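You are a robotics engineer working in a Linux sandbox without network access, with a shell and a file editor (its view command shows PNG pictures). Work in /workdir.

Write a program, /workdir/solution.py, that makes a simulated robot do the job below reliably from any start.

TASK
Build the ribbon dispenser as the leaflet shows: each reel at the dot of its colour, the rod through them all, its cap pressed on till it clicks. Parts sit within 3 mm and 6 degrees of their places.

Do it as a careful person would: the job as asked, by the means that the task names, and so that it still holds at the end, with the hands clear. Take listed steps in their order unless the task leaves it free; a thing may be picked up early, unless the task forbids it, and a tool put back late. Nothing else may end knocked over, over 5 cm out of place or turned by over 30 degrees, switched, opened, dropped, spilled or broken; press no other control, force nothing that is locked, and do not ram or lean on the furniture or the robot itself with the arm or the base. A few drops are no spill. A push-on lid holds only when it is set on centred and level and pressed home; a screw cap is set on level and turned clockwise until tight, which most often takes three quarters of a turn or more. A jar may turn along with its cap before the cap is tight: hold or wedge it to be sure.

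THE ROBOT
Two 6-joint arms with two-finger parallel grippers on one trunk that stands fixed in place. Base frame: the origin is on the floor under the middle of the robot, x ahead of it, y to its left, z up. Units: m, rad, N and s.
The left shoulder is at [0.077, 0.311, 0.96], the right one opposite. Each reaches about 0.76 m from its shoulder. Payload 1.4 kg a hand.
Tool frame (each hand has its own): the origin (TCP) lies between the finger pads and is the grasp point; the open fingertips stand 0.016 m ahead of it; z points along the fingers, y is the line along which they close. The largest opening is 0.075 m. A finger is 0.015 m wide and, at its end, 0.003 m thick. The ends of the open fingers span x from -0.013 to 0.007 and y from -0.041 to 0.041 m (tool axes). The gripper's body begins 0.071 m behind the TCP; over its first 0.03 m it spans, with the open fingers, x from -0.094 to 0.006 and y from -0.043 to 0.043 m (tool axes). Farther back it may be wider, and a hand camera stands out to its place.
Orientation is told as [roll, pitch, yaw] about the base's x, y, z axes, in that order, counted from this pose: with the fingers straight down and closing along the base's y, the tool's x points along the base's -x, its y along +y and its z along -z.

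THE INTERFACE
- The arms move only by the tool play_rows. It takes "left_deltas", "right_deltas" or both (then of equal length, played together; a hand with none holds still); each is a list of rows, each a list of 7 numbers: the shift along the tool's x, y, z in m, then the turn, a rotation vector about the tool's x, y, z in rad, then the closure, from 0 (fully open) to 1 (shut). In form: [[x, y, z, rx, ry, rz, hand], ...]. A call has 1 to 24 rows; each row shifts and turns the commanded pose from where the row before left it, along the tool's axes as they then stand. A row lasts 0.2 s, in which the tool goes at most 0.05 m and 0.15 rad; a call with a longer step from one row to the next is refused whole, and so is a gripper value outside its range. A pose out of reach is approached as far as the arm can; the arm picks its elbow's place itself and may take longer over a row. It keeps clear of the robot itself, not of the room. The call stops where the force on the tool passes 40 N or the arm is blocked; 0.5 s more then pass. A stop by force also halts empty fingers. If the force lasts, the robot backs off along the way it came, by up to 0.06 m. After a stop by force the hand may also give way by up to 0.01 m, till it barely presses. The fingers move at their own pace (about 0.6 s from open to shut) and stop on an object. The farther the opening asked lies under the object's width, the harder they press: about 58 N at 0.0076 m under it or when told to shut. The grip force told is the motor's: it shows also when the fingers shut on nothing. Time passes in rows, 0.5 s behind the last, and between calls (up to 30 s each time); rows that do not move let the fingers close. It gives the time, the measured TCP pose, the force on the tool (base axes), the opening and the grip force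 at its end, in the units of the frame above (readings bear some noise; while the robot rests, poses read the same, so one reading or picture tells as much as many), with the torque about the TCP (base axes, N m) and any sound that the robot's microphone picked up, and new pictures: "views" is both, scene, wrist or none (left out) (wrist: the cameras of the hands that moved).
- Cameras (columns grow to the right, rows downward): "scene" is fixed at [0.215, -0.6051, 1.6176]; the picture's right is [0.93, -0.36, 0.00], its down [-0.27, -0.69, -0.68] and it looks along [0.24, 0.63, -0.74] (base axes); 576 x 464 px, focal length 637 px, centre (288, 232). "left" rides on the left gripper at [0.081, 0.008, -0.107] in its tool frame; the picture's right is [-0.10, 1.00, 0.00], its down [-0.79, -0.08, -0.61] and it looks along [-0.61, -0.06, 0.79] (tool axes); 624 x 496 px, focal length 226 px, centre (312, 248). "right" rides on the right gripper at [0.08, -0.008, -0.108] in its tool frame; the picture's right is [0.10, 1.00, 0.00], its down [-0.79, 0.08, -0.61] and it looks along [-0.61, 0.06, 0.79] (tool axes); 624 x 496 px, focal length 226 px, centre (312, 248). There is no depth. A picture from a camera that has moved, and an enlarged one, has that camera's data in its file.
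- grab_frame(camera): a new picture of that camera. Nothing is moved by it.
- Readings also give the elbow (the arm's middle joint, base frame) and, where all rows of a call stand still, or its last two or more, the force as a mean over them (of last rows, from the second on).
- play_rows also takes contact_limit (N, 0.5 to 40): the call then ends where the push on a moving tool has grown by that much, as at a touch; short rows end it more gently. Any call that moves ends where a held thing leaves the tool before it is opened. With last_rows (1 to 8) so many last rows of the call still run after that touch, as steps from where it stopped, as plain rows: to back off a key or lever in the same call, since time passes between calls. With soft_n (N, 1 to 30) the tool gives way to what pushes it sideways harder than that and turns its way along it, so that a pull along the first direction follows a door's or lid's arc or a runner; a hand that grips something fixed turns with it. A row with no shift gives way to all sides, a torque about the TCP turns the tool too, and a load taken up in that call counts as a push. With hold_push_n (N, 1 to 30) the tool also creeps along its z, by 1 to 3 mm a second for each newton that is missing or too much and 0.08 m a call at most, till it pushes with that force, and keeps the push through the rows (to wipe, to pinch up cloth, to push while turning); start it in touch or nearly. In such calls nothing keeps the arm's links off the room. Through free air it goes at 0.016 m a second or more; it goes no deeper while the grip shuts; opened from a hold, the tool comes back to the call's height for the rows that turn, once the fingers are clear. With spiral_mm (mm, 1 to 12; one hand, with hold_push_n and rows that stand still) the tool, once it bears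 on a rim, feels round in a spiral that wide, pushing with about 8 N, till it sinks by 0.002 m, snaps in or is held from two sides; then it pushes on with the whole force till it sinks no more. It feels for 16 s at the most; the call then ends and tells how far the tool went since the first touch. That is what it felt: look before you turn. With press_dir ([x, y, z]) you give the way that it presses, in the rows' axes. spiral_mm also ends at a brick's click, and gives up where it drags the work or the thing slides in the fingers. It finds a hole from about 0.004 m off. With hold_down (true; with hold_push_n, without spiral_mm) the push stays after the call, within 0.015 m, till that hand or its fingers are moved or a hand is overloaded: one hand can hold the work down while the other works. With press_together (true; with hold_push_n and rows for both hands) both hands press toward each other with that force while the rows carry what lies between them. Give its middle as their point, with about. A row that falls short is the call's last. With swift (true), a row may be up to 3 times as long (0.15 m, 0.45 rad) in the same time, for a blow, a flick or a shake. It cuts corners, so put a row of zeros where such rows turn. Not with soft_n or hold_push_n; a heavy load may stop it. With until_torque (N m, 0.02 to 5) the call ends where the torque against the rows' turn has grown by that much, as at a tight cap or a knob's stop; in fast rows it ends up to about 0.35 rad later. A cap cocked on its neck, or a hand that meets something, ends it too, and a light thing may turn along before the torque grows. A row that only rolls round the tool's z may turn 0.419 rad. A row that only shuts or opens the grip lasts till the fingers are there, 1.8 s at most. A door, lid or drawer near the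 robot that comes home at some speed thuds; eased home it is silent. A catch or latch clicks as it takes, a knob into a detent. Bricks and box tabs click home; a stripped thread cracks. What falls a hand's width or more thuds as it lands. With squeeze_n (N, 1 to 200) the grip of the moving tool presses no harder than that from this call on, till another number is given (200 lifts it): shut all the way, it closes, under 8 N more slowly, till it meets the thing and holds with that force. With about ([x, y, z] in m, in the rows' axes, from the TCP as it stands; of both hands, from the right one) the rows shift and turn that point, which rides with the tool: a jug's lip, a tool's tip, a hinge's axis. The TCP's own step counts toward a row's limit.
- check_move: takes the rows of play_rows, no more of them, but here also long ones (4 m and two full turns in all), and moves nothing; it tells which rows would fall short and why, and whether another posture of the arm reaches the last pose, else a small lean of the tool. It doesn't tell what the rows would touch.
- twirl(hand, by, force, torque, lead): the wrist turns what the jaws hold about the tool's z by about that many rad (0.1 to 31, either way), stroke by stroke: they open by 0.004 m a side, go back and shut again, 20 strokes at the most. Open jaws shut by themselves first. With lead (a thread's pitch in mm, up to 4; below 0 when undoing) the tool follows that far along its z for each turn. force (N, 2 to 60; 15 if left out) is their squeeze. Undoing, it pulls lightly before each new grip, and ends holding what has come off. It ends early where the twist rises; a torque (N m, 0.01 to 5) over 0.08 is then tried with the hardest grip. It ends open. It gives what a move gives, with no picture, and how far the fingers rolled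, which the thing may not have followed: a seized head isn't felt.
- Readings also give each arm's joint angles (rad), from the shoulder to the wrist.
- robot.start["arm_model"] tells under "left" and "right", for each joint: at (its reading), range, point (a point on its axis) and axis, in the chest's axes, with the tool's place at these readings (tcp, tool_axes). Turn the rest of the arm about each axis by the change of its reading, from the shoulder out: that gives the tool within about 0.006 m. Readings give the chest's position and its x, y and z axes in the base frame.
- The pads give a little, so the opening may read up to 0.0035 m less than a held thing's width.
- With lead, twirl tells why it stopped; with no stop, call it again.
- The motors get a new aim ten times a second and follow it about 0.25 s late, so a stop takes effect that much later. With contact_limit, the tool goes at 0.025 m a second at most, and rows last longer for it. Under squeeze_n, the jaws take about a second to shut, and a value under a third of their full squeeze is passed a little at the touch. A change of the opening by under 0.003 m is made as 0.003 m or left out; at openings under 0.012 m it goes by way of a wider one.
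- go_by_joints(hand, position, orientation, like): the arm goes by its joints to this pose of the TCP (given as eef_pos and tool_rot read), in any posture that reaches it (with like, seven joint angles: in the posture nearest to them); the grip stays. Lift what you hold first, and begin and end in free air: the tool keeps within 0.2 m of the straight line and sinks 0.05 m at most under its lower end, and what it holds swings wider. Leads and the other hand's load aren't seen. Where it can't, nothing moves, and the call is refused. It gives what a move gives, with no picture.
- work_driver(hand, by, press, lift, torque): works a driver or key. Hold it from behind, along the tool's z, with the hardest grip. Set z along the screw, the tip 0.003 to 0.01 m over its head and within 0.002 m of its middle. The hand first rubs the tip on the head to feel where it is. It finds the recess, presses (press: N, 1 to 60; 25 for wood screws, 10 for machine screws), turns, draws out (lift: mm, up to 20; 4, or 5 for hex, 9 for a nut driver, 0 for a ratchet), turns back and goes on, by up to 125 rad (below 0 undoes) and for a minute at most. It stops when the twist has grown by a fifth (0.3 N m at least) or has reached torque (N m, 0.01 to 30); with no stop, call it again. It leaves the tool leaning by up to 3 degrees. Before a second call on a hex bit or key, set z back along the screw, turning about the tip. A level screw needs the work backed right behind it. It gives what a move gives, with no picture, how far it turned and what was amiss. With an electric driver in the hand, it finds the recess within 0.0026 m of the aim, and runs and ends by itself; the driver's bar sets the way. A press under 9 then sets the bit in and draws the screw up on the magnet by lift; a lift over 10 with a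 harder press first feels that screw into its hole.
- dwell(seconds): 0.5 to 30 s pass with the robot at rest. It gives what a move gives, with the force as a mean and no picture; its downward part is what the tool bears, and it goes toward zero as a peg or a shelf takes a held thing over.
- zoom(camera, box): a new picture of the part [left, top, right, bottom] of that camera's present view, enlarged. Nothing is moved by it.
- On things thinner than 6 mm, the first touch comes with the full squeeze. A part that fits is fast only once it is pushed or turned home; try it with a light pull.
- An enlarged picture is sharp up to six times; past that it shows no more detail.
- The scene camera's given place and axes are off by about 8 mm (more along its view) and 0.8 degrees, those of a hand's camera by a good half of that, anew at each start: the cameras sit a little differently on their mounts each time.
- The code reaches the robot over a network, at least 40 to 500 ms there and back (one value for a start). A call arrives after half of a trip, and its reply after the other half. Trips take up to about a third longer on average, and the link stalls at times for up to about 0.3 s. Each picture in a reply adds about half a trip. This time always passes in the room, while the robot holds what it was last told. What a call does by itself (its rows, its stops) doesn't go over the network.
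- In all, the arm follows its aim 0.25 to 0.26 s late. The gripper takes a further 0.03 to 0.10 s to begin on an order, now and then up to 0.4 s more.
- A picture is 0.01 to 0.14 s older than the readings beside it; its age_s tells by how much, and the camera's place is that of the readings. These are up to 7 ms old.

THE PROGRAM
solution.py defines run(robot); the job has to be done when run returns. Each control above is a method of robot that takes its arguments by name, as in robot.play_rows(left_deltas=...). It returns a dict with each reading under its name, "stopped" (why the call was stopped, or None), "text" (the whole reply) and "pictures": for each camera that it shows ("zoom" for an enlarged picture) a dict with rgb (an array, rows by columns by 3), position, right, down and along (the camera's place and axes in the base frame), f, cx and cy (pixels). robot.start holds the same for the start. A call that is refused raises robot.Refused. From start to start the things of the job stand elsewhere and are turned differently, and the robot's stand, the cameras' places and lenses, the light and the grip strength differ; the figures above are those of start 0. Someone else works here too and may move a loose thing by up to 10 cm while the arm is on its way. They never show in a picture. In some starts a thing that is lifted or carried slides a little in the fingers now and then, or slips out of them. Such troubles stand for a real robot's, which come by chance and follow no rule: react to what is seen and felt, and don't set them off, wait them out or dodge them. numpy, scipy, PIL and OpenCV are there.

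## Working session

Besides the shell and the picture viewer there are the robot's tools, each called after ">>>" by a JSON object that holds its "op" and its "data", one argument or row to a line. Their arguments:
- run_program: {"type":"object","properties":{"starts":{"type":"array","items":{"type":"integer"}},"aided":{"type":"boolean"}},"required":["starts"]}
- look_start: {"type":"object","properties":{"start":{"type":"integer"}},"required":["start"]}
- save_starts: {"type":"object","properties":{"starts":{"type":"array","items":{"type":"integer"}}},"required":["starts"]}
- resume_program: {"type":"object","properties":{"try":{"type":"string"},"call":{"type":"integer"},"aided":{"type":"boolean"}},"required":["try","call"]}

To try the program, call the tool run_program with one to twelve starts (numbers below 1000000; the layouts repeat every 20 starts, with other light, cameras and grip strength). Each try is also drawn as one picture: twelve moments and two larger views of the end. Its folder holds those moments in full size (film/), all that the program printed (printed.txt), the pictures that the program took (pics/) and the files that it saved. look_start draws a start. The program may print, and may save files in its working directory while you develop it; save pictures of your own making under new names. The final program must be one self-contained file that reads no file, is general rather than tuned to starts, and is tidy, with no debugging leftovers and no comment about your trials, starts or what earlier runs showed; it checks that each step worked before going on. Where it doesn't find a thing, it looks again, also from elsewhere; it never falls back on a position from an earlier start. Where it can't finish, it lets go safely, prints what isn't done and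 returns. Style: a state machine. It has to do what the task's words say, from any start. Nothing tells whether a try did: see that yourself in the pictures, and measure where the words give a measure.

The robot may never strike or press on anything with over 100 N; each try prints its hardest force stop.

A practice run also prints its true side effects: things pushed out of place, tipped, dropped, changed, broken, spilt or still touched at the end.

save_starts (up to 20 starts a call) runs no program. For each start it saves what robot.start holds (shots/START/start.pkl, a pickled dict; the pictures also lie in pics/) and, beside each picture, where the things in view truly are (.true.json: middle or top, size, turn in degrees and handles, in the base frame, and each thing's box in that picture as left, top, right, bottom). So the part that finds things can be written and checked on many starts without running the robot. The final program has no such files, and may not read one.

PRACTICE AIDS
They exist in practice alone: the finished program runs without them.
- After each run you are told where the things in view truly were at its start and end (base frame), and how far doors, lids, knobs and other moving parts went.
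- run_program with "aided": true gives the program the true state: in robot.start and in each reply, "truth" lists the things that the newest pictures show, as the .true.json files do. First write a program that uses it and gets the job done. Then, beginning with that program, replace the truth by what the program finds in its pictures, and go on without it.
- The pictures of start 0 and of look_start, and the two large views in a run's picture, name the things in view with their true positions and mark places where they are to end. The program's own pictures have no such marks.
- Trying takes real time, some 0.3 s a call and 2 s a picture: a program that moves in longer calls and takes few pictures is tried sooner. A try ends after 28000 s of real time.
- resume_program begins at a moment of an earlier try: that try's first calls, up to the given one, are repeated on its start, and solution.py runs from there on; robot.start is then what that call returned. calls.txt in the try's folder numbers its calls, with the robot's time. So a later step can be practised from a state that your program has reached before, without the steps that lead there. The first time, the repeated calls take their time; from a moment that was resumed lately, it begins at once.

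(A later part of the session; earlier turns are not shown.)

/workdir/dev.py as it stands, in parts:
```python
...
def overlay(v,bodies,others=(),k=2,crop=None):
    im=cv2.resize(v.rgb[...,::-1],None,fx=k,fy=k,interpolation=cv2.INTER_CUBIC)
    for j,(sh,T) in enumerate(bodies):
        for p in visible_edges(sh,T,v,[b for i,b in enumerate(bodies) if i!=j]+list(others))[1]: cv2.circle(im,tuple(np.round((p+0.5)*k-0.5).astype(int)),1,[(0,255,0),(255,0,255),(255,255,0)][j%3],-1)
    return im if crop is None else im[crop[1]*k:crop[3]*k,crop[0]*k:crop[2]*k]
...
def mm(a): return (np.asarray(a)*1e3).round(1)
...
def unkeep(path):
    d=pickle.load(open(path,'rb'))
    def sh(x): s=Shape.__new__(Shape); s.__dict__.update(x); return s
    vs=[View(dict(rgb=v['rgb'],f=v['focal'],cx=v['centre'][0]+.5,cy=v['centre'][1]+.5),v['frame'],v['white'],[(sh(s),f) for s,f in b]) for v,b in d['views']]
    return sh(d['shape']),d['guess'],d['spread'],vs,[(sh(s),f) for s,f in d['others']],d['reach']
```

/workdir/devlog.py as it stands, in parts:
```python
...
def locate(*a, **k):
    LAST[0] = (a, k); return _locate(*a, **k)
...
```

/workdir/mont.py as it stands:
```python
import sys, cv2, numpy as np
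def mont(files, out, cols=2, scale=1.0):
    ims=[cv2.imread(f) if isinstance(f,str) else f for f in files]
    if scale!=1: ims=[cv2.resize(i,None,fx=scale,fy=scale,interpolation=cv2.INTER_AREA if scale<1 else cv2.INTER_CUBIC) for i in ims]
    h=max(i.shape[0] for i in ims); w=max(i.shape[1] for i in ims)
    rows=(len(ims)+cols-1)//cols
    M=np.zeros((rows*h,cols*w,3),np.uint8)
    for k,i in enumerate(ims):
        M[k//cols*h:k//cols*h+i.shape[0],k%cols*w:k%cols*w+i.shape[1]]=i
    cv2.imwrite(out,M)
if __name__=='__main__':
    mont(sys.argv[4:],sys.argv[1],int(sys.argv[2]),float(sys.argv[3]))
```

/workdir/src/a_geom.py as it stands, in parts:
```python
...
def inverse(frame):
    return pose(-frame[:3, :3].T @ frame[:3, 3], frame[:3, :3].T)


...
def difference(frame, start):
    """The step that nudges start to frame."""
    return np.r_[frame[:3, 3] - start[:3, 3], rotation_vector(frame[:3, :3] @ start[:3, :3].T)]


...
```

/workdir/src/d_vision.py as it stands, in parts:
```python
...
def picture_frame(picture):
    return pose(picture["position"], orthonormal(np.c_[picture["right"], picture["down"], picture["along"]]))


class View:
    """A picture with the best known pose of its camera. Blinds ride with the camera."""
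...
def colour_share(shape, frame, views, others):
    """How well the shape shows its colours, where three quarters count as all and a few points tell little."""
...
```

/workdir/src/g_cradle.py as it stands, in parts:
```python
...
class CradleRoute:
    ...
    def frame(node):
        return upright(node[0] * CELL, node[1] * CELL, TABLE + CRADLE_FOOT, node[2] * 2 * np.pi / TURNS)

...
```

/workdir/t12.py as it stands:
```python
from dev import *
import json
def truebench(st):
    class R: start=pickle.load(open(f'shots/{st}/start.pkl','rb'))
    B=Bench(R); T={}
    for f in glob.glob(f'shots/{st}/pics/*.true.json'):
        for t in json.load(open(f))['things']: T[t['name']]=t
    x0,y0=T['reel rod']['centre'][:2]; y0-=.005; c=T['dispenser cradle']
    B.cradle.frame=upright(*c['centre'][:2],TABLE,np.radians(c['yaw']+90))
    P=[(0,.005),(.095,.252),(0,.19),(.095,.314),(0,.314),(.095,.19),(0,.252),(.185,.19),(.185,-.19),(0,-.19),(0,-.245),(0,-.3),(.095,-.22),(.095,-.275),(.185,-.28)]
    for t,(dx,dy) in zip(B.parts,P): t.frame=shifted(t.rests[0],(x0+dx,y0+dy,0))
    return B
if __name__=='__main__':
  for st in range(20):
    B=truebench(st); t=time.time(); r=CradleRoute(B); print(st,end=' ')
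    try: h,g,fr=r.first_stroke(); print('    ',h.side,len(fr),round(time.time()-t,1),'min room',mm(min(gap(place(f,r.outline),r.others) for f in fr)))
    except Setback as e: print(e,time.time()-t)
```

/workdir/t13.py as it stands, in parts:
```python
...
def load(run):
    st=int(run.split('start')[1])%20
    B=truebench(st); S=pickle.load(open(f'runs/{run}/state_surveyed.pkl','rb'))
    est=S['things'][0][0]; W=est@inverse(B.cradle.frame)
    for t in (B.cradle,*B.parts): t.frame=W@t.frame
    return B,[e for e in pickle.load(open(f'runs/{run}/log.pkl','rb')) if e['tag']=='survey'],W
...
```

>>> {"op": "run_program", "data": {
  "starts": [0,1,2,4,6,7]
}}

```text
start 0: the program ran to its end; ended at 161 s after 76 calls; force stops 0; side effects: none; picture: runs/028_start0/film.png
truly, at the start (base frame, m): dispenser cradle middle [0.587, 0.017, 0.755], turned 78.0 degrees; end board middle [0.64, 0.24, 0.773], turned -90.0 degrees; end board middle [0.64, -0.14, 0.773], turned -90.0 degrees; divider middle [0.455, -0.14, 0.767], turned -90.0 degrees; divider middle [0.455, -0.195, 0.767], turned -90.0 degrees; divider middle [0.455, -0.25, 0.767], turned -90.0 degrees; divider middle [0.55, -0.17, 0.767], turned -90.0 degrees; divider middle [0.55, -0.225, 0.767], turned -90.0 degrees; red satin reel middle [0.55, 0.302, 0.765], turned -180.0 degrees; orange satin reel middle [0.455, 0.24, 0.765], turned -180.0 degrees; yellow satin reel middle [0.55, 0.364, 0.765], turned -180.0 degrees; green satin reel middle [0.455, 0.364, 0.765], turned -180.0 degrees; blue satin reel middle [0.55, 0.24, 0.765], turned -180.0 degrees; purple satin reel middle [0.455, 0.302, 0.765], turned -180.0 degrees; reel rod middle [0.455, 0.055, 0.756], turned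 -90.0 degrees; rod cap middle [0.64, -0.23, 0.749], turned 90.0 degrees
truly, at the end (base frame, m): dispenser cradle middle [0.587, 0.017, 0.755], turned 78.0 degrees; end board middle [0.64, 0.24, 0.773], turned -90.0 degrees; end board middle [0.64, -0.14, 0.773], turned -90.0 degrees; divider middle [0.455, -0.14, 0.767], turned -90.0 degrees; divider middle [0.455, -0.195, 0.767], turned -90.0 degrees; divider middle [0.455, -0.25, 0.767], turned -90.0 degrees; divider middle [0.55, -0.17, 0.767], turned -90.0 degrees; divider middle [0.55, -0.225, 0.767], turned -90.0 degrees; red satin reel middle [0.55, 0.302, 0.765], turned -180.0 degrees; orange satin reel middle [0.455, 0.24, 0.765], turned -180.0 degrees; yellow satin reel middle [0.55, 0.364, 0.765], turned -180.0 degrees; green satin reel middle [0.455, 0.364, 0.765], turned -180.0 degrees; blue satin reel middle [0.55, 0.24, 0.765], turned -180.0 degrees; purple satin reel middle [0.455, 0.302, 0.765], turned -180.0 degrees; reel rod middle [0.455, 0.055, 0.756], turned -90.0 degrees; rod cap middle [0.64, -0.23, 0.749], turned 90.0 degrees
find_parts 73 not to be seen: divider

start 1: the program ran to its end; ended at 670 s after 450 calls; force stops 0; side effects: ribbon dispenser purple is still touched; picture: runs/028_start1/film.png
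truly, at the start (base frame, m): dispenser cradle middle [0.526, 0.102, 0.755], turned 14.0 degrees; end board middle [0.54, 0.24, 0.773], turned -90.0 degrees; end board middle [0.54, -0.14, 0.773], turned -90.0 degrees; divider middle [0.355, -0.14, 0.767], turned -90.0 degrees; divider middle [0.355, -0.195, 0.767], turned -90.0 degrees; divider middle [0.355, -0.25, 0.767], turned -90.0 degrees; divider middle [0.45, -0.17, 0.767], turned -90.0 degrees; divider middle [0.45, -0.225, 0.767], turned -90.0 degrees; red satin reel middle [0.45, 0.302, 0.765], turned 180.0 degrees; orange satin reel middle [0.355, 0.24, 0.765], turned 180.0 degrees; yellow satin reel middle [0.45, 0.364, 0.765], turned 180.0 degrees; green satin reel middle [0.355, 0.364, 0.765], turned 180.0 degrees; blue satin reel middle [0.45, 0.24, 0.765], turned 180.0 degrees; purple satin reel middle [0.355, 0.302, 0.765], turned 180.0 degrees; reel rod middle [0.355, 0.055, 0.756], turned -90.0 degrees; rod cap middle [0.54, -0.23, 0.749], turned 90.0 degrees
truly, at the end (base frame, m): dispenser cradle middle [0.447, 0.012, 0.755], turned -91.0 degrees; end board middle [0.45, 0.116, 0.787], turned -92.0 degrees; end board middle [0.446, -0.092, 0.787], turned -91.0 degrees; divider middle [0.446, -0.057, 0.781], turned -91.0 degrees; divider middle [0.446, -0.023, 0.781], turned -91.0 degrees; divider middle [0.447, 0.012, 0.781], turned -91.0 degrees; divider middle [0.447, 0.046, 0.781], turned -91.0 degrees; divider middle [0.449, 0.08, 0.781], turned -91.0 degrees; red satin reel middle [0.45, 0.302, 0.765], turned 180.0 degrees; orange satin reel middle [0.448, 0.063, 0.782], turned -94.0 degrees; yellow satin reel middle [0.45, 0.364, 0.765], turned 180.0 degrees; green satin reel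 middle [0.355, 0.364, 0.765], turned 180.0 degrees; blue satin reel middle [0.45, 0.24, 0.765], turned 180.0 degrees; purple satin reel middle [0.445, -0.07, 0.845], turned 136.0 degrees; reel rod middle [0.355, 0.055, 0.756], turned -90.0 degrees; rod cap middle [0.54, -0.23, 0.749], turned 90.0 degrees
fit_reels 447 the cradle is not where it was

start 2: the program ran to its end; ended at 146 s after 76 calls; force stops 0; side effects: none; picture: runs/028_start2/film.png
truly, at the start (base frame, m): dispenser cradle middle [0.431, 0.014, 0.755], turned -42.0 degrees; end board middle [0.44, 0.24, 0.773], turned -90.0 degrees; end board middle [0.44, -0.14, 0.773], turned -90.0 degrees; divider middle [0.255, -0.14, 0.767], turned -90.0 degrees; divider middle [0.255, -0.195, 0.767], turned -90.0 degrees; divider middle [0.255, -0.25, 0.767], turned -90.0 degrees; divider middle [0.35, -0.17, 0.767], turned -90.0 degrees; divider middle [0.35, -0.225, 0.767], turned -90.0 degrees; red satin reel middle [0.35, 0.302, 0.765], turned -180.0 degrees; orange satin reel middle [0.255, 0.24, 0.765], turned -180.0 degrees; yellow satin reel middle [0.35, 0.364, 0.765], turned -180.0 degrees; green satin reel middle [0.255, 0.364, 0.765], turned -180.0 degrees; blue satin reel middle [0.35, 0.24, 0.765], turned -180.0 degrees; purple satin reel middle [0.255, 0.302, 0.765], turned -180.0 degrees; reel rod middle [0.255, 0.055, 0.756], turned -90.0 degrees; rod cap middle [0.44, -0.23, 0.749], turned 90.0 degrees
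truly, at the end (base frame, m): dispenser cradle middle [0.431, 0.014, 0.755], turned -42.0 degrees; end board middle [0.44, 0.24, 0.773], turned -90.0 degrees; end board middle [0.44, -0.14, 0.773], turned -90.0 degrees; divider middle [0.255, -0.14, 0.767], turned -90.0 degrees; divider middle [0.255, -0.195, 0.767], turned -90.0 degrees; divider middle [0.255, -0.25, 0.767], turned -90.0 degrees; divider middle [0.35, -0.17, 0.767], turned -90.0 degrees; divider middle [0.35, -0.225, 0.767], turned -90.0 degrees; red satin reel middle [0.35, 0.302, 0.765], turned -180.0 degrees; orange satin reel middle [0.255, 0.24, 0.765], turned -180.0 degrees; yellow satin reel middle [0.35, 0.364, 0.765], turned -180.0 degrees; green satin reel middle [0.255, 0.364, 0.765], turned -180.0 degrees; blue satin reel middle [0.35, 0.24, 0.765], turned -180.0 degrees; purple satin reel middle [0.255, 0.302, 0.765], turned -180.0 degrees; reel rod middle [0.255, 0.055, 0.756], turned -90.0 degrees; rod cap middle [0.44, -0.23, 0.749], turned 90.0 degrees
find_parts 73 not to be seen: divider, divider

start 4: the program ran to its end; ended at 131 s after 76 calls; force stops 0; side effects: none; picture: runs/028_start4/film.png
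truly, at the start (base frame, m): dispenser cradle middle [0.391, 0.021, 0.755], turned 77.0 degrees; end board middle [0.44, 0.24, 0.773], turned -90.0 degrees; end board middle [0.44, -0.14, 0.773], turned -90.0 degrees; divider middle [0.255, -0.14, 0.767], turned -90.0 degrees; divider middle [0.255, -0.195, 0.767], turned -90.0 degrees; divider middle [0.255, -0.25, 0.767], turned -90.0 degrees; divider middle [0.35, -0.17, 0.767], turned -90.0 degrees; divider middle [0.35, -0.225, 0.767], turned -90.0 degrees; red satin reel middle [0.35, 0.302, 0.765], turned 180.0 degrees; orange satin reel middle [0.255, 0.24, 0.765], turned 180.0 degrees; yellow satin reel middle [0.35, 0.364, 0.765], turned 180.0 degrees; green satin reel middle [0.255, 0.364, 0.765], turned 180.0 degrees; blue satin reel middle [0.35, 0.24, 0.765], turned 180.0 degrees; purple satin reel middle [0.255, 0.302, 0.765], turned 180.0 degrees; reel rod middle [0.255, 0.055, 0.756], turned -90.0 degrees; rod cap middle [0.44, -0.23, 0.749], turned 90.0 degrees
truly, at the end (base frame, m): dispenser cradle middle [0.391, 0.021, 0.755], turned 77.0 degrees; end board middle [0.44, 0.24, 0.773], turned -90.0 degrees; end board middle [0.44, -0.14, 0.773], turned -90.0 degrees; divider middle [0.255, -0.14, 0.767], turned -90.0 degrees; divider middle [0.255, -0.195, 0.767], turned -90.0 degrees; divider middle [0.255, -0.25, 0.767], turned -90.0 degrees; divider middle [0.35, -0.17, 0.767], turned -90.0 degrees; divider middle [0.35, -0.225, 0.767], turned -90.0 degrees; red satin reel middle [0.35, 0.302, 0.765], turned 180.0 degrees; orange satin reel middle [0.255, 0.24, 0.765], turned 180.0 degrees; yellow satin reel middle [0.35, 0.364, 0.765], turned 180.0 degrees; green satin reel middle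 [0.255, 0.364, 0.765], turned 180.0 degrees; blue satin reel middle [0.35, 0.24, 0.765], turned 180.0 degrees; purple satin reel middle [0.255, 0.302, 0.765], turned 180.0 degrees; reel rod middle [0.255, 0.055, 0.756], turned -90.0 degrees; rod cap middle [0.44, -0.23, 0.749], turned 90.0 degrees
find_parts 73 not to be seen: divider, divider

start 6: the program ran to its end; ended at 133 s after 78 calls; force stops 0; side effects: none; picture: runs/028_start6/film.png
truly, at the start (base frame, m): dispenser cradle middle [0.473, -0.021, 0.755], turned 14.0 degrees; end board middle [0.49, 0.24, 0.773], turned -90.0 degrees; end board middle [0.49, -0.14, 0.773], turned -90.0 degrees; divider middle [0.305, -0.14, 0.767], turned -90.0 degrees; divider middle [0.305, -0.195, 0.767], turned -90.0 degrees; divider middle [0.305, -0.25, 0.767], turned -90.0 degrees; divider middle [0.4, -0.17, 0.767], turned -90.0 degrees; divider middle [0.4, -0.225, 0.767], turned -90.0 degrees; red satin reel middle [0.4, 0.302, 0.765], turned 180.0 degrees; orange satin reel middle [0.305, 0.24, 0.765], turned 180.0 degrees; yellow satin reel middle [0.4, 0.364, 0.765], turned 180.0 degrees; green satin reel middle [0.305, 0.364, 0.765], turned 180.0 degrees; blue satin reel middle [0.4, 0.24, 0.765], turned 180.0 degrees; purple satin reel middle [0.305, 0.302, 0.765], turned 180.0 degrees; reel rod middle [0.305, 0.055, 0.756], turned -90.0 degrees; rod cap middle [0.49, -0.23, 0.749], turned 90.0 degrees
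truly, at the end (base frame, m): dispenser cradle middle [0.473, -0.021, 0.755], turned 14.0 degrees; end board middle [0.49, 0.24, 0.773], turned -90.0 degrees; end board middle [0.49, -0.14, 0.773], turned -90.0 degrees; divider middle [0.305, -0.14, 0.767], turned -90.0 degrees; divider middle [0.305, -0.195, 0.767], turned -90.0 degrees; divider middle [0.305, -0.25, 0.767], turned -90.0 degrees; divider middle [0.4, -0.17, 0.767], turned -90.0 degrees; divider middle [0.4, -0.225, 0.767], turned -90.0 degrees; red satin reel middle [0.4, 0.302, 0.765], turned 180.0 degrees; orange satin reel middle [0.305, 0.24, 0.765], turned 180.0 degrees; yellow satin reel middle [0.4, 0.364, 0.765], turned 180.0 degrees; green satin reel middle [0.305, 0.364, 0.765], turned 180.0 degrees; blue satin reel middle [0.4, 0.24, 0.765], turned 180.0 degrees; purple satin reel middle [0.305, 0.302, 0.765], turned 180.0 degrees; reel rod middle [0.305, 0.055, 0.756], turned -90.0 degrees; rod cap middle [0.49, -0.23, 0.749], turned 90.0 degrees
find_parts 75 not to be seen: divider, divider

start 7: the program ran to its end; ended at 888 s after 622 calls; force stops 0; side effects: none; picture: runs/028_start7/film.png
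truly, at the start (base frame, m): dispenser cradle middle [0.513, -0.006, 0.755], turned -21.0 degrees; end board middle [0.54, 0.19, 0.773], turned -90.0 degrees; end board middle [0.54, -0.19, 0.773], turned -90.0 degrees; divider middle [0.355, -0.19, 0.767], turned -90.0 degrees; divider middle [0.355, -0.245, 0.767], turned -90.0 degrees; divider middle [0.355, -0.3, 0.767], turned -90.0 degrees; divider middle [0.45, -0.22, 0.767], turned -90.0 degrees; divider middle [0.45, -0.275, 0.767], turned -90.0 degrees; red satin reel middle [0.45, 0.252, 0.765], turned 180.0 degrees; orange satin reel middle [0.355, 0.19, 0.765], turned 180.0 degrees; yellow satin reel middle [0.45, 0.314, 0.765], turned 180.0 degrees; green satin reel middle [0.355, 0.314, 0.765], turned 180.0 degrees; blue satin reel middle [0.45, 0.19, 0.765], turned 180.0 degrees; purple satin reel middle [0.355, 0.252, 0.765], turned 180.0 degrees; reel rod middle [0.355, 0.005, 0.756], turned -90.0 degrees; rod cap middle [0.54, -0.28, 0.749], turned 90.0 degrees
truly, at the end (base frame, m): dispenser cradle middle [0.439, -0.002, 0.755], turned -92.0 degrees; end board middle [0.442, 0.102, 0.787], turned -92.0 degrees; end board middle [0.436, -0.106, 0.787], turned -92.0 degrees; divider middle [0.436, -0.07, 0.781], turned -92.0 degrees; divider middle [0.437, -0.036, 0.781], turned -92.0 degrees; divider middle [0.438, -0.001, 0.781], turned -92.0 degrees; divider middle [0.439, 0.032, 0.781], turned -92.0 degrees; divider middle [0.44, 0.067, 0.781], turned -92.0 degrees; red satin reel middle [0.441, 0.085, 0.783], turned -2.0 degrees; orange satin reel middle [0.44, 0.05, 0.782], turned 178.0 degrees; yellow satin reel middle [0.439, 0.016, 0.782], turned -113.0 degrees; green satin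 reel middle [0.438, -0.019, 0.782], turned -165.0 degrees; blue satin reel middle [0.437, -0.055, 0.782], turned -2.0 degrees; purple satin reel middle [0.436, -0.088, 0.782], turned -103.0 degrees; reel rod middle [0.44, 0.004, 0.782], turned 178.0 degrees; rod cap middle [0.435, -0.122, 0.782], turned 177.0 degrees
done 622 983
```

```bash
cd /workdir; grep "found\|^\[[0-9]*\] [0-9]" runs/028_start2/notes.txt | cut -c1-200; tail -12 runs/028_start1/notes.txt | cut -c1-200; python3 mont.py v/a.png 3 0.8 runs/028_start2/ov00[123]*.jpg runs/028_start1/ov*bad.jpg runs/028_start0/ov001*.jpg runs/028_start6/ov001*.jpg; cat t13.py
```

```text
[19] 7 [-4.9  1.8 -4.4 78.9 -8.3 -3.6 22.7 21.9 -5.9 -2.5 -0.6  2.8 -4.6 -3.7  0.3] [ 8.5  8.6 12.1 10.   3.8  9.1  3.1  3.1  3.2  0.3  0.8  0.3  3.   2.6  4.7]
[37] 7 [ 24.7  -4.8   2.5 -21.9  73.8 -18.6   1.3  21.5  -0.7   7.2   1.   -7.2  -3.1  -0.2   0.7] [ 8.   8.2 10.5  8.9  4.3  8.6  2.6  3.2  3.1  0.3  0.8  0.4  2.9  3.   4.7]
[54] found rod 0.95 3 [259.8  79.4 756. ] 0
[54] found red reel 0.83 5 [355.6 326.9 764.5] 0
[54] found orange reel 0.87 2 [260.7 266.  764.5] 0
[54] found yellow reel 0.81 4 [355.4 388.  764.5] 0
[54] found green reel 0.86 2 [260.7 389.1 764.5] 0
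[54] found blue reel 0.8 5 [355.  265.1 764.5] 0
[54] found end board 0.86 7 [ 442.4 -114.5  768.7] 0
[54] found divider 0.89 3 [ 260.9 -117.   768.7] -180
[54] found divider 0.86 5 [ 354.9 -146.3  768.7] 0
[54] found divider 0.85 5 [ 355.3 -202.7  768.7] 0
[54] found cap 0.9 6 [ 442.4 -205.3  749. ] 0
[62] found purple reel 0.79 3 [260.3 329.  764.5] 0
[62] found end board 0.85 7 [442.5 264.5 768.7] 0
[430]    low [-1.2  1.  40.9  2.4  0.3 -2.1] 41.3 [ 1.4 -0.8  0.3]
[431]    low [-2.   0.8 28.1  2.2  5.3 -0.3] 30.8 [-5.   1.9  0.3]
[432]    low [-1.9  1.3 16.1  6.   8.4  2. ] 20.3 [ 2.7 -1.5  1.4]
[433]    low [-2.3  0.9 10.5  4.1  5.3 -0.1] 9.8 [ 4.1 -3.6  4. ]
[436] close view left 0.87 415 [-0.3  0.3  0.4 -2.5 -0.7  1.1]
[436]    offset orange reel 0.92 184 [ 1.4 -0.8 -2.2  3.3 -0.8  2.2]
[436] ===== fit_reels 724
[440] inspect purple reel 0.84 178 [ 5.4 -0.1 -2.7 -1.4  0.4  1.1]
[443] taken [-0.2 -0.3 -0.8  0.7 -3.1  0.7] [-1.2  0.1 -1.7  0.1 -1.   0. ] 0.0236
[447] close view left 0.05 474 [  2.7  12.4  -3.4   3.5  -1.3 -12.6]
[447] SETBACK the cradle is not where it was
[447] STATE setback
from t12 import *
def load(run):
    st=int(run.split('start')[1])%20
    B=truebench(st); S=pickle.load(open(f'runs/{run}/state_surveyed.pkl','rb'))
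    est=S['things'][0][0]; W=est@inverse(B.cradle.frame)
    for t in (B.cradle,*B.parts): t.frame=W@t.frame
    return B,[e for e in pickle.load(open(f'runs/{run}/log.pkl','rb')) if e['tag']=='survey'],W
if __name__=='__main__':
  for run in sys.argv[1:]:
    B,E,W=load(run); V=[logview(e) for e in E]; print(run,mm(difference(W@B.cradle.frame,B.cradle.frame)))
    for t in B.parts:
        out=[]
        for v in V:
            o=B.bodies(t)
            if v.sees(place(t.frame,t.shape.inside),o).mean()>0.7:
                s=locate(t.shape,t.frame,STANDING,[v],o,0.01); d=mm(difference(s.frame,t.frame))
                out.append(f"{s.score:.2f}({d[0]:.0f},{d[1]:.0f},{d[2]:.0f};{BLUR[0]:.1f})")
        print(f'{t.name:12s}',' '.join(out))
```

View /workdir/v/a.png

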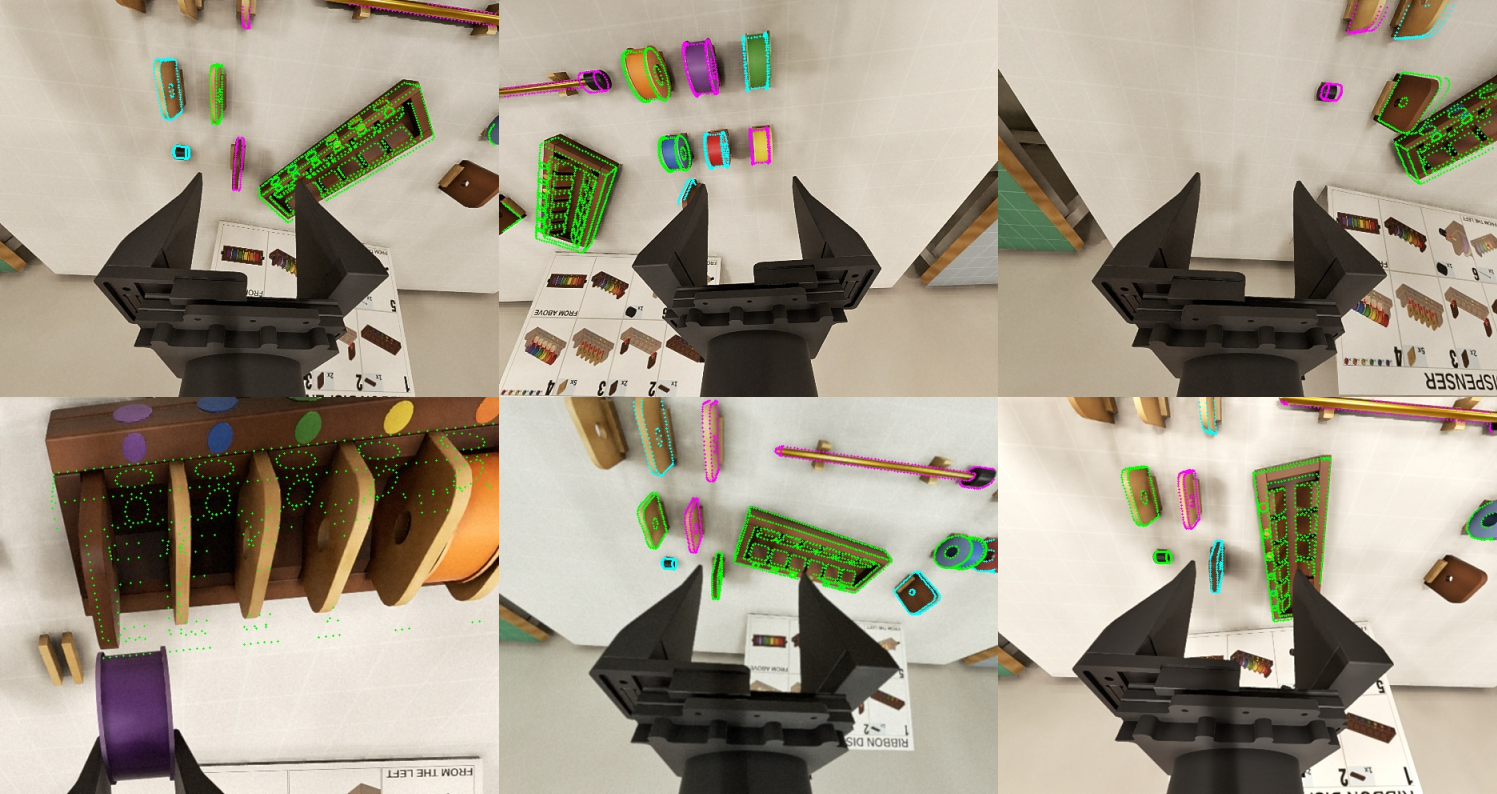

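```bash
cd /workdir && ls runs/028_start1/keep* runs/028_start7/keep*; ls runs/028_start1/pics | tail -10; cat > t19.py <<'EOF'
from dev import *
sh,g,sp,vs,ot,reach=unkeep(sys.argv[1]); print(mm(g[:3,3]),mm(vs[0].frame[:3,3]),vs[0].focal,vs[0].centre,reach)
s=locate(sh,g,sp,vs,ot,reach); print(s.score,s.count,mm(difference(s.frame,g)),'colour',colour_share(sh,s.frame,vs,ot))
ims=[overlay(v,[(sh,f)],ot,k=1) for v in vs for f in (g,s.frame)]
cv2.imwrite('v/a.png',np.hstack(ims))
EOF
python3 t19.py runs/028_start1/keep0447_close.pkl; grep -n "cradle off\|close view" runs/028_start1/notes.txt | tail -8; tail -5 runs/028_start1/calls.txt
```

```text
runs/028_start1/keep0447_close.pkl
483_zoom.json
483_zoom.png
491_zoom.json
491_zoom.png
492_scene.json
492_scene.png
493_left.json
493_left.png
494_right.json
494_right.png
[451.6  31.1 743.2] [330.2 -45.4 955.8] 497.9 [168.5 487.1] 0.012
0.045080680608321426 474 [  2.7  12.4  -3.4   3.5  -1.3 -12.6] colour 0.1874407246345996
244:[394] close view right 0.81 421 [  2.7  -1.3   0.5  -0.8 -14.3  -5.6]
245:[395] close view left 0.92 498 [-2.7  1.5 -0.6 -6.7  2.4  2. ]
250:[400] close view right 0.82 451 [-0.9  0.4 -0.8  0.2  3.   2. ]
251:[401] close view left 0.94 486 [-1.9  1.1 -0.  -6.9  2.1 -0.3]
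257:[411] close view right 0.81 438 [ 0.3 -0.5  0.8 -0.3 -1.  -1.1]
264:[428] close view left 0.87 453 [-1.9  0.9 -0.2 -5.8  3.5 -2.3]
270:[436] close view left 0.87 415 [-0.3  0.3  0.4 -2.5 -0.7  1.1]
275:[447] close view left 0.05 474 [  2.7  12.4  -3.4   3.5  -1.3 -12.6]
446 668.9 s play_rows
447 669.0 s zoom
448 669.7 s grab_frame
449 669.8 s grab_frame
450 670.0 s grab_framels: cannot access 'runs/028_start7/keep*': No such file or directory
```

View /workdir/v/a.png

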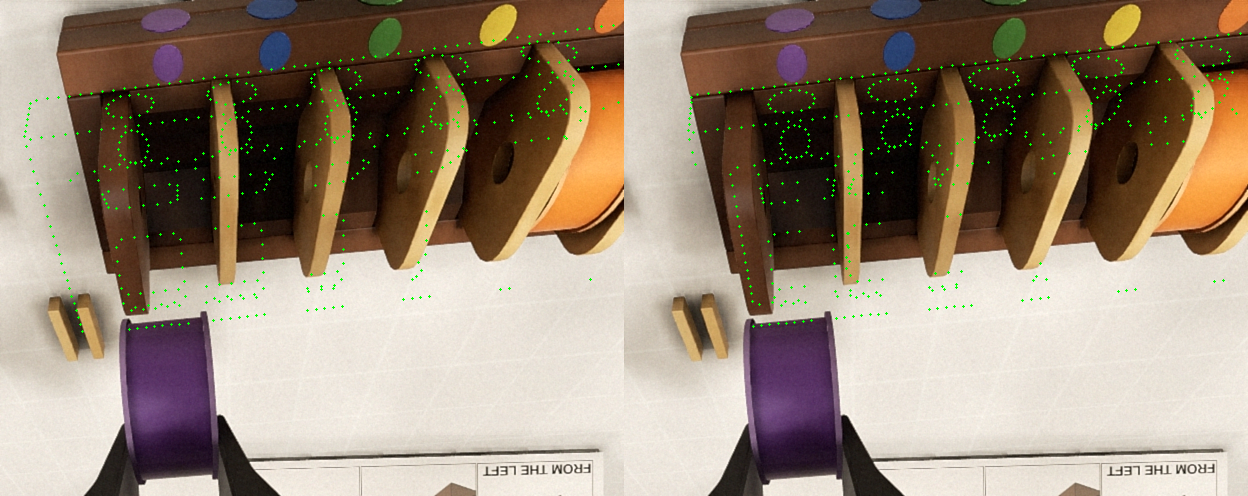

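```bash
cd /workdir && cat runs/028_start1/pics/491_zoom.json; echo; cat runs/028_start1/pics/493_left.json; echo; tail -12 runs/028_start1/calls.txt; cat > t20.py <<'EOF'
from dev import *
import json
sh,g,sp,vs,ot,reach=unkeep('runs/028_start1/keep0447_close.pkl'); v=vs[0]
a,b=(json.load(open(f'runs/028_start1/pics/{n}.json')) for n in ('491_zoom','493_left'))
b['rgb']=cv2.imread('runs/028_start1/pics/493_left.png')[...,::-1]
w=View(b,v.frame@inverse(picture_frame(a))@picture_frame(b),v.white,v.blinds)
cv2.imwrite('v/a.png',np.hstack([overlay(w,[(sh,g)],ot,k=2,crop=(150,0,624,300)),cv2.resize(cv2.imread('runs/028_start1/setback_scene.jpg'),None,fx=600/464,fy=600/464)]))
EOF
python3 t20.py
```

```text
{"position": [0.3348, -0.052, 0.9572], "right": [0.1047, 0.9912, 0.0818], "down": [0.5546, -0.1264, 0.8224], "along": [0.8255, -0.0407, -0.563], "f": 497.9, "cx": 169.0, "cy": 487.6, "age_s": 0.05}
{"position": [0.3359, -0.0531, 0.9473], "right": [0.1057, 0.9903, 0.0902], "down": [0.5626, -0.1344, 0.8157], "along": [0.82, -0.0354, -0.5713], "f": 226.3, "cx": 312.0, "cy": 248.0, "age_s": 0.031}
439 657.6 s play_rows
440 657.7 s zoom
441 659.1 s play_rows
442 660.6 s play_rows
443 662.2 s play_rows
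444 663.6 s play_rows
445 665.4 s play_rows
446 668.9 s play_rows
447 669.0 s zoom
448 669.7 s grab_frame
449 669.8 s grab_frame
450 670.0 s grab_frame
```

View /workdir/v/a.png

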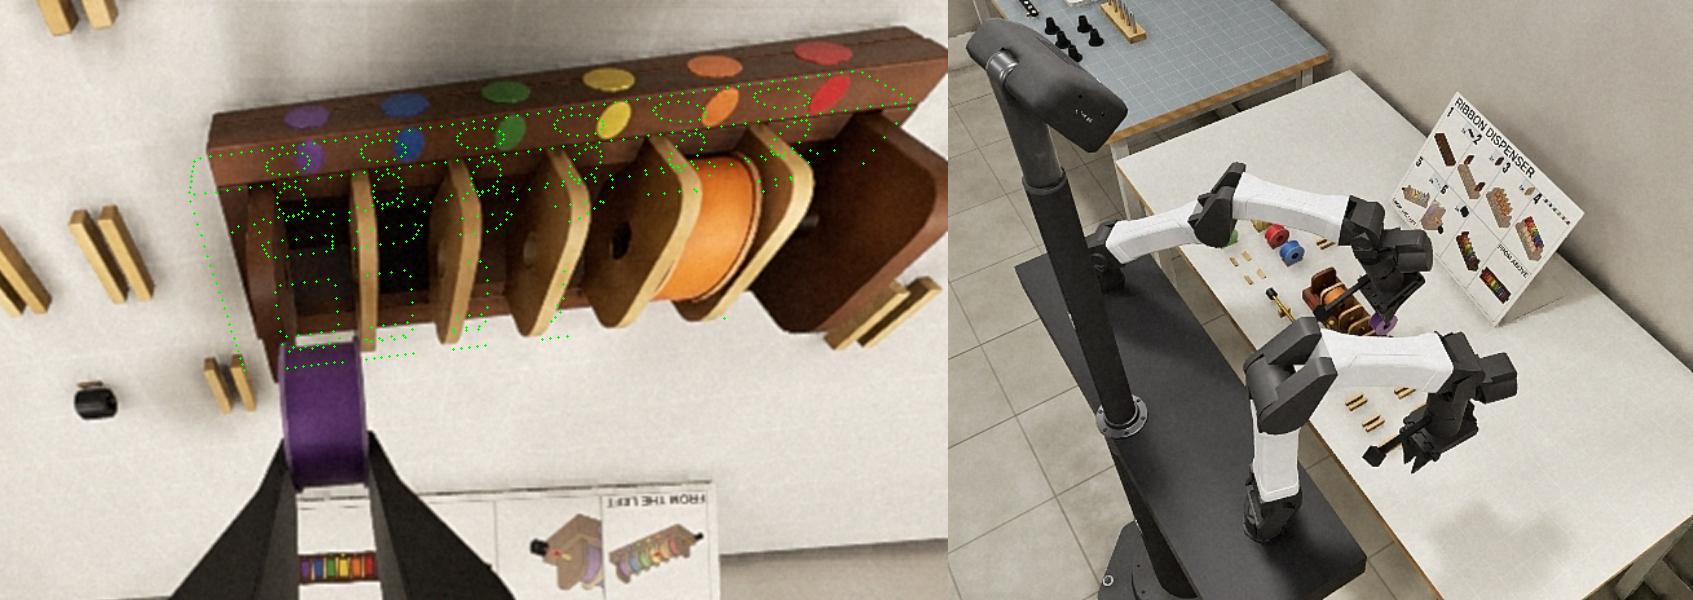

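```bash
cd /workdir && ls src && wc -l src/*.py && cat build.sh
```

```text
a_geom.py
b_shape.py
c_parts.py
d_vision.py
e_hand.py
f_bench.py
g_cradle.py
h_carry.py
i_plates.py
j_rod.py
k_cap.py
y_job.py
   82 src/a_geom.py
   99 src/b_shape.py
  130 src/c_parts.py
  308 src/d_vision.py
  291 src/e_hand.py
  185 src/f_bench.py
  103 src/g_cradle.py
  126 src/h_carry.py
   81 src/i_plates.py
   88 src/j_rod.py
  115 src/k_cap.py
   76 src/y_job.py
 1684 total
#!/bin/bash
# build.sh [experiment file]
cd /workdir; if [ -n "$1" ]; then cat src/[a-y]_*.py devlog.py "$@" > solution.py; else cat src/*.py > solution.py; fi; python3 -c "import ast;ast.parse(open('solution.py').read())"
```

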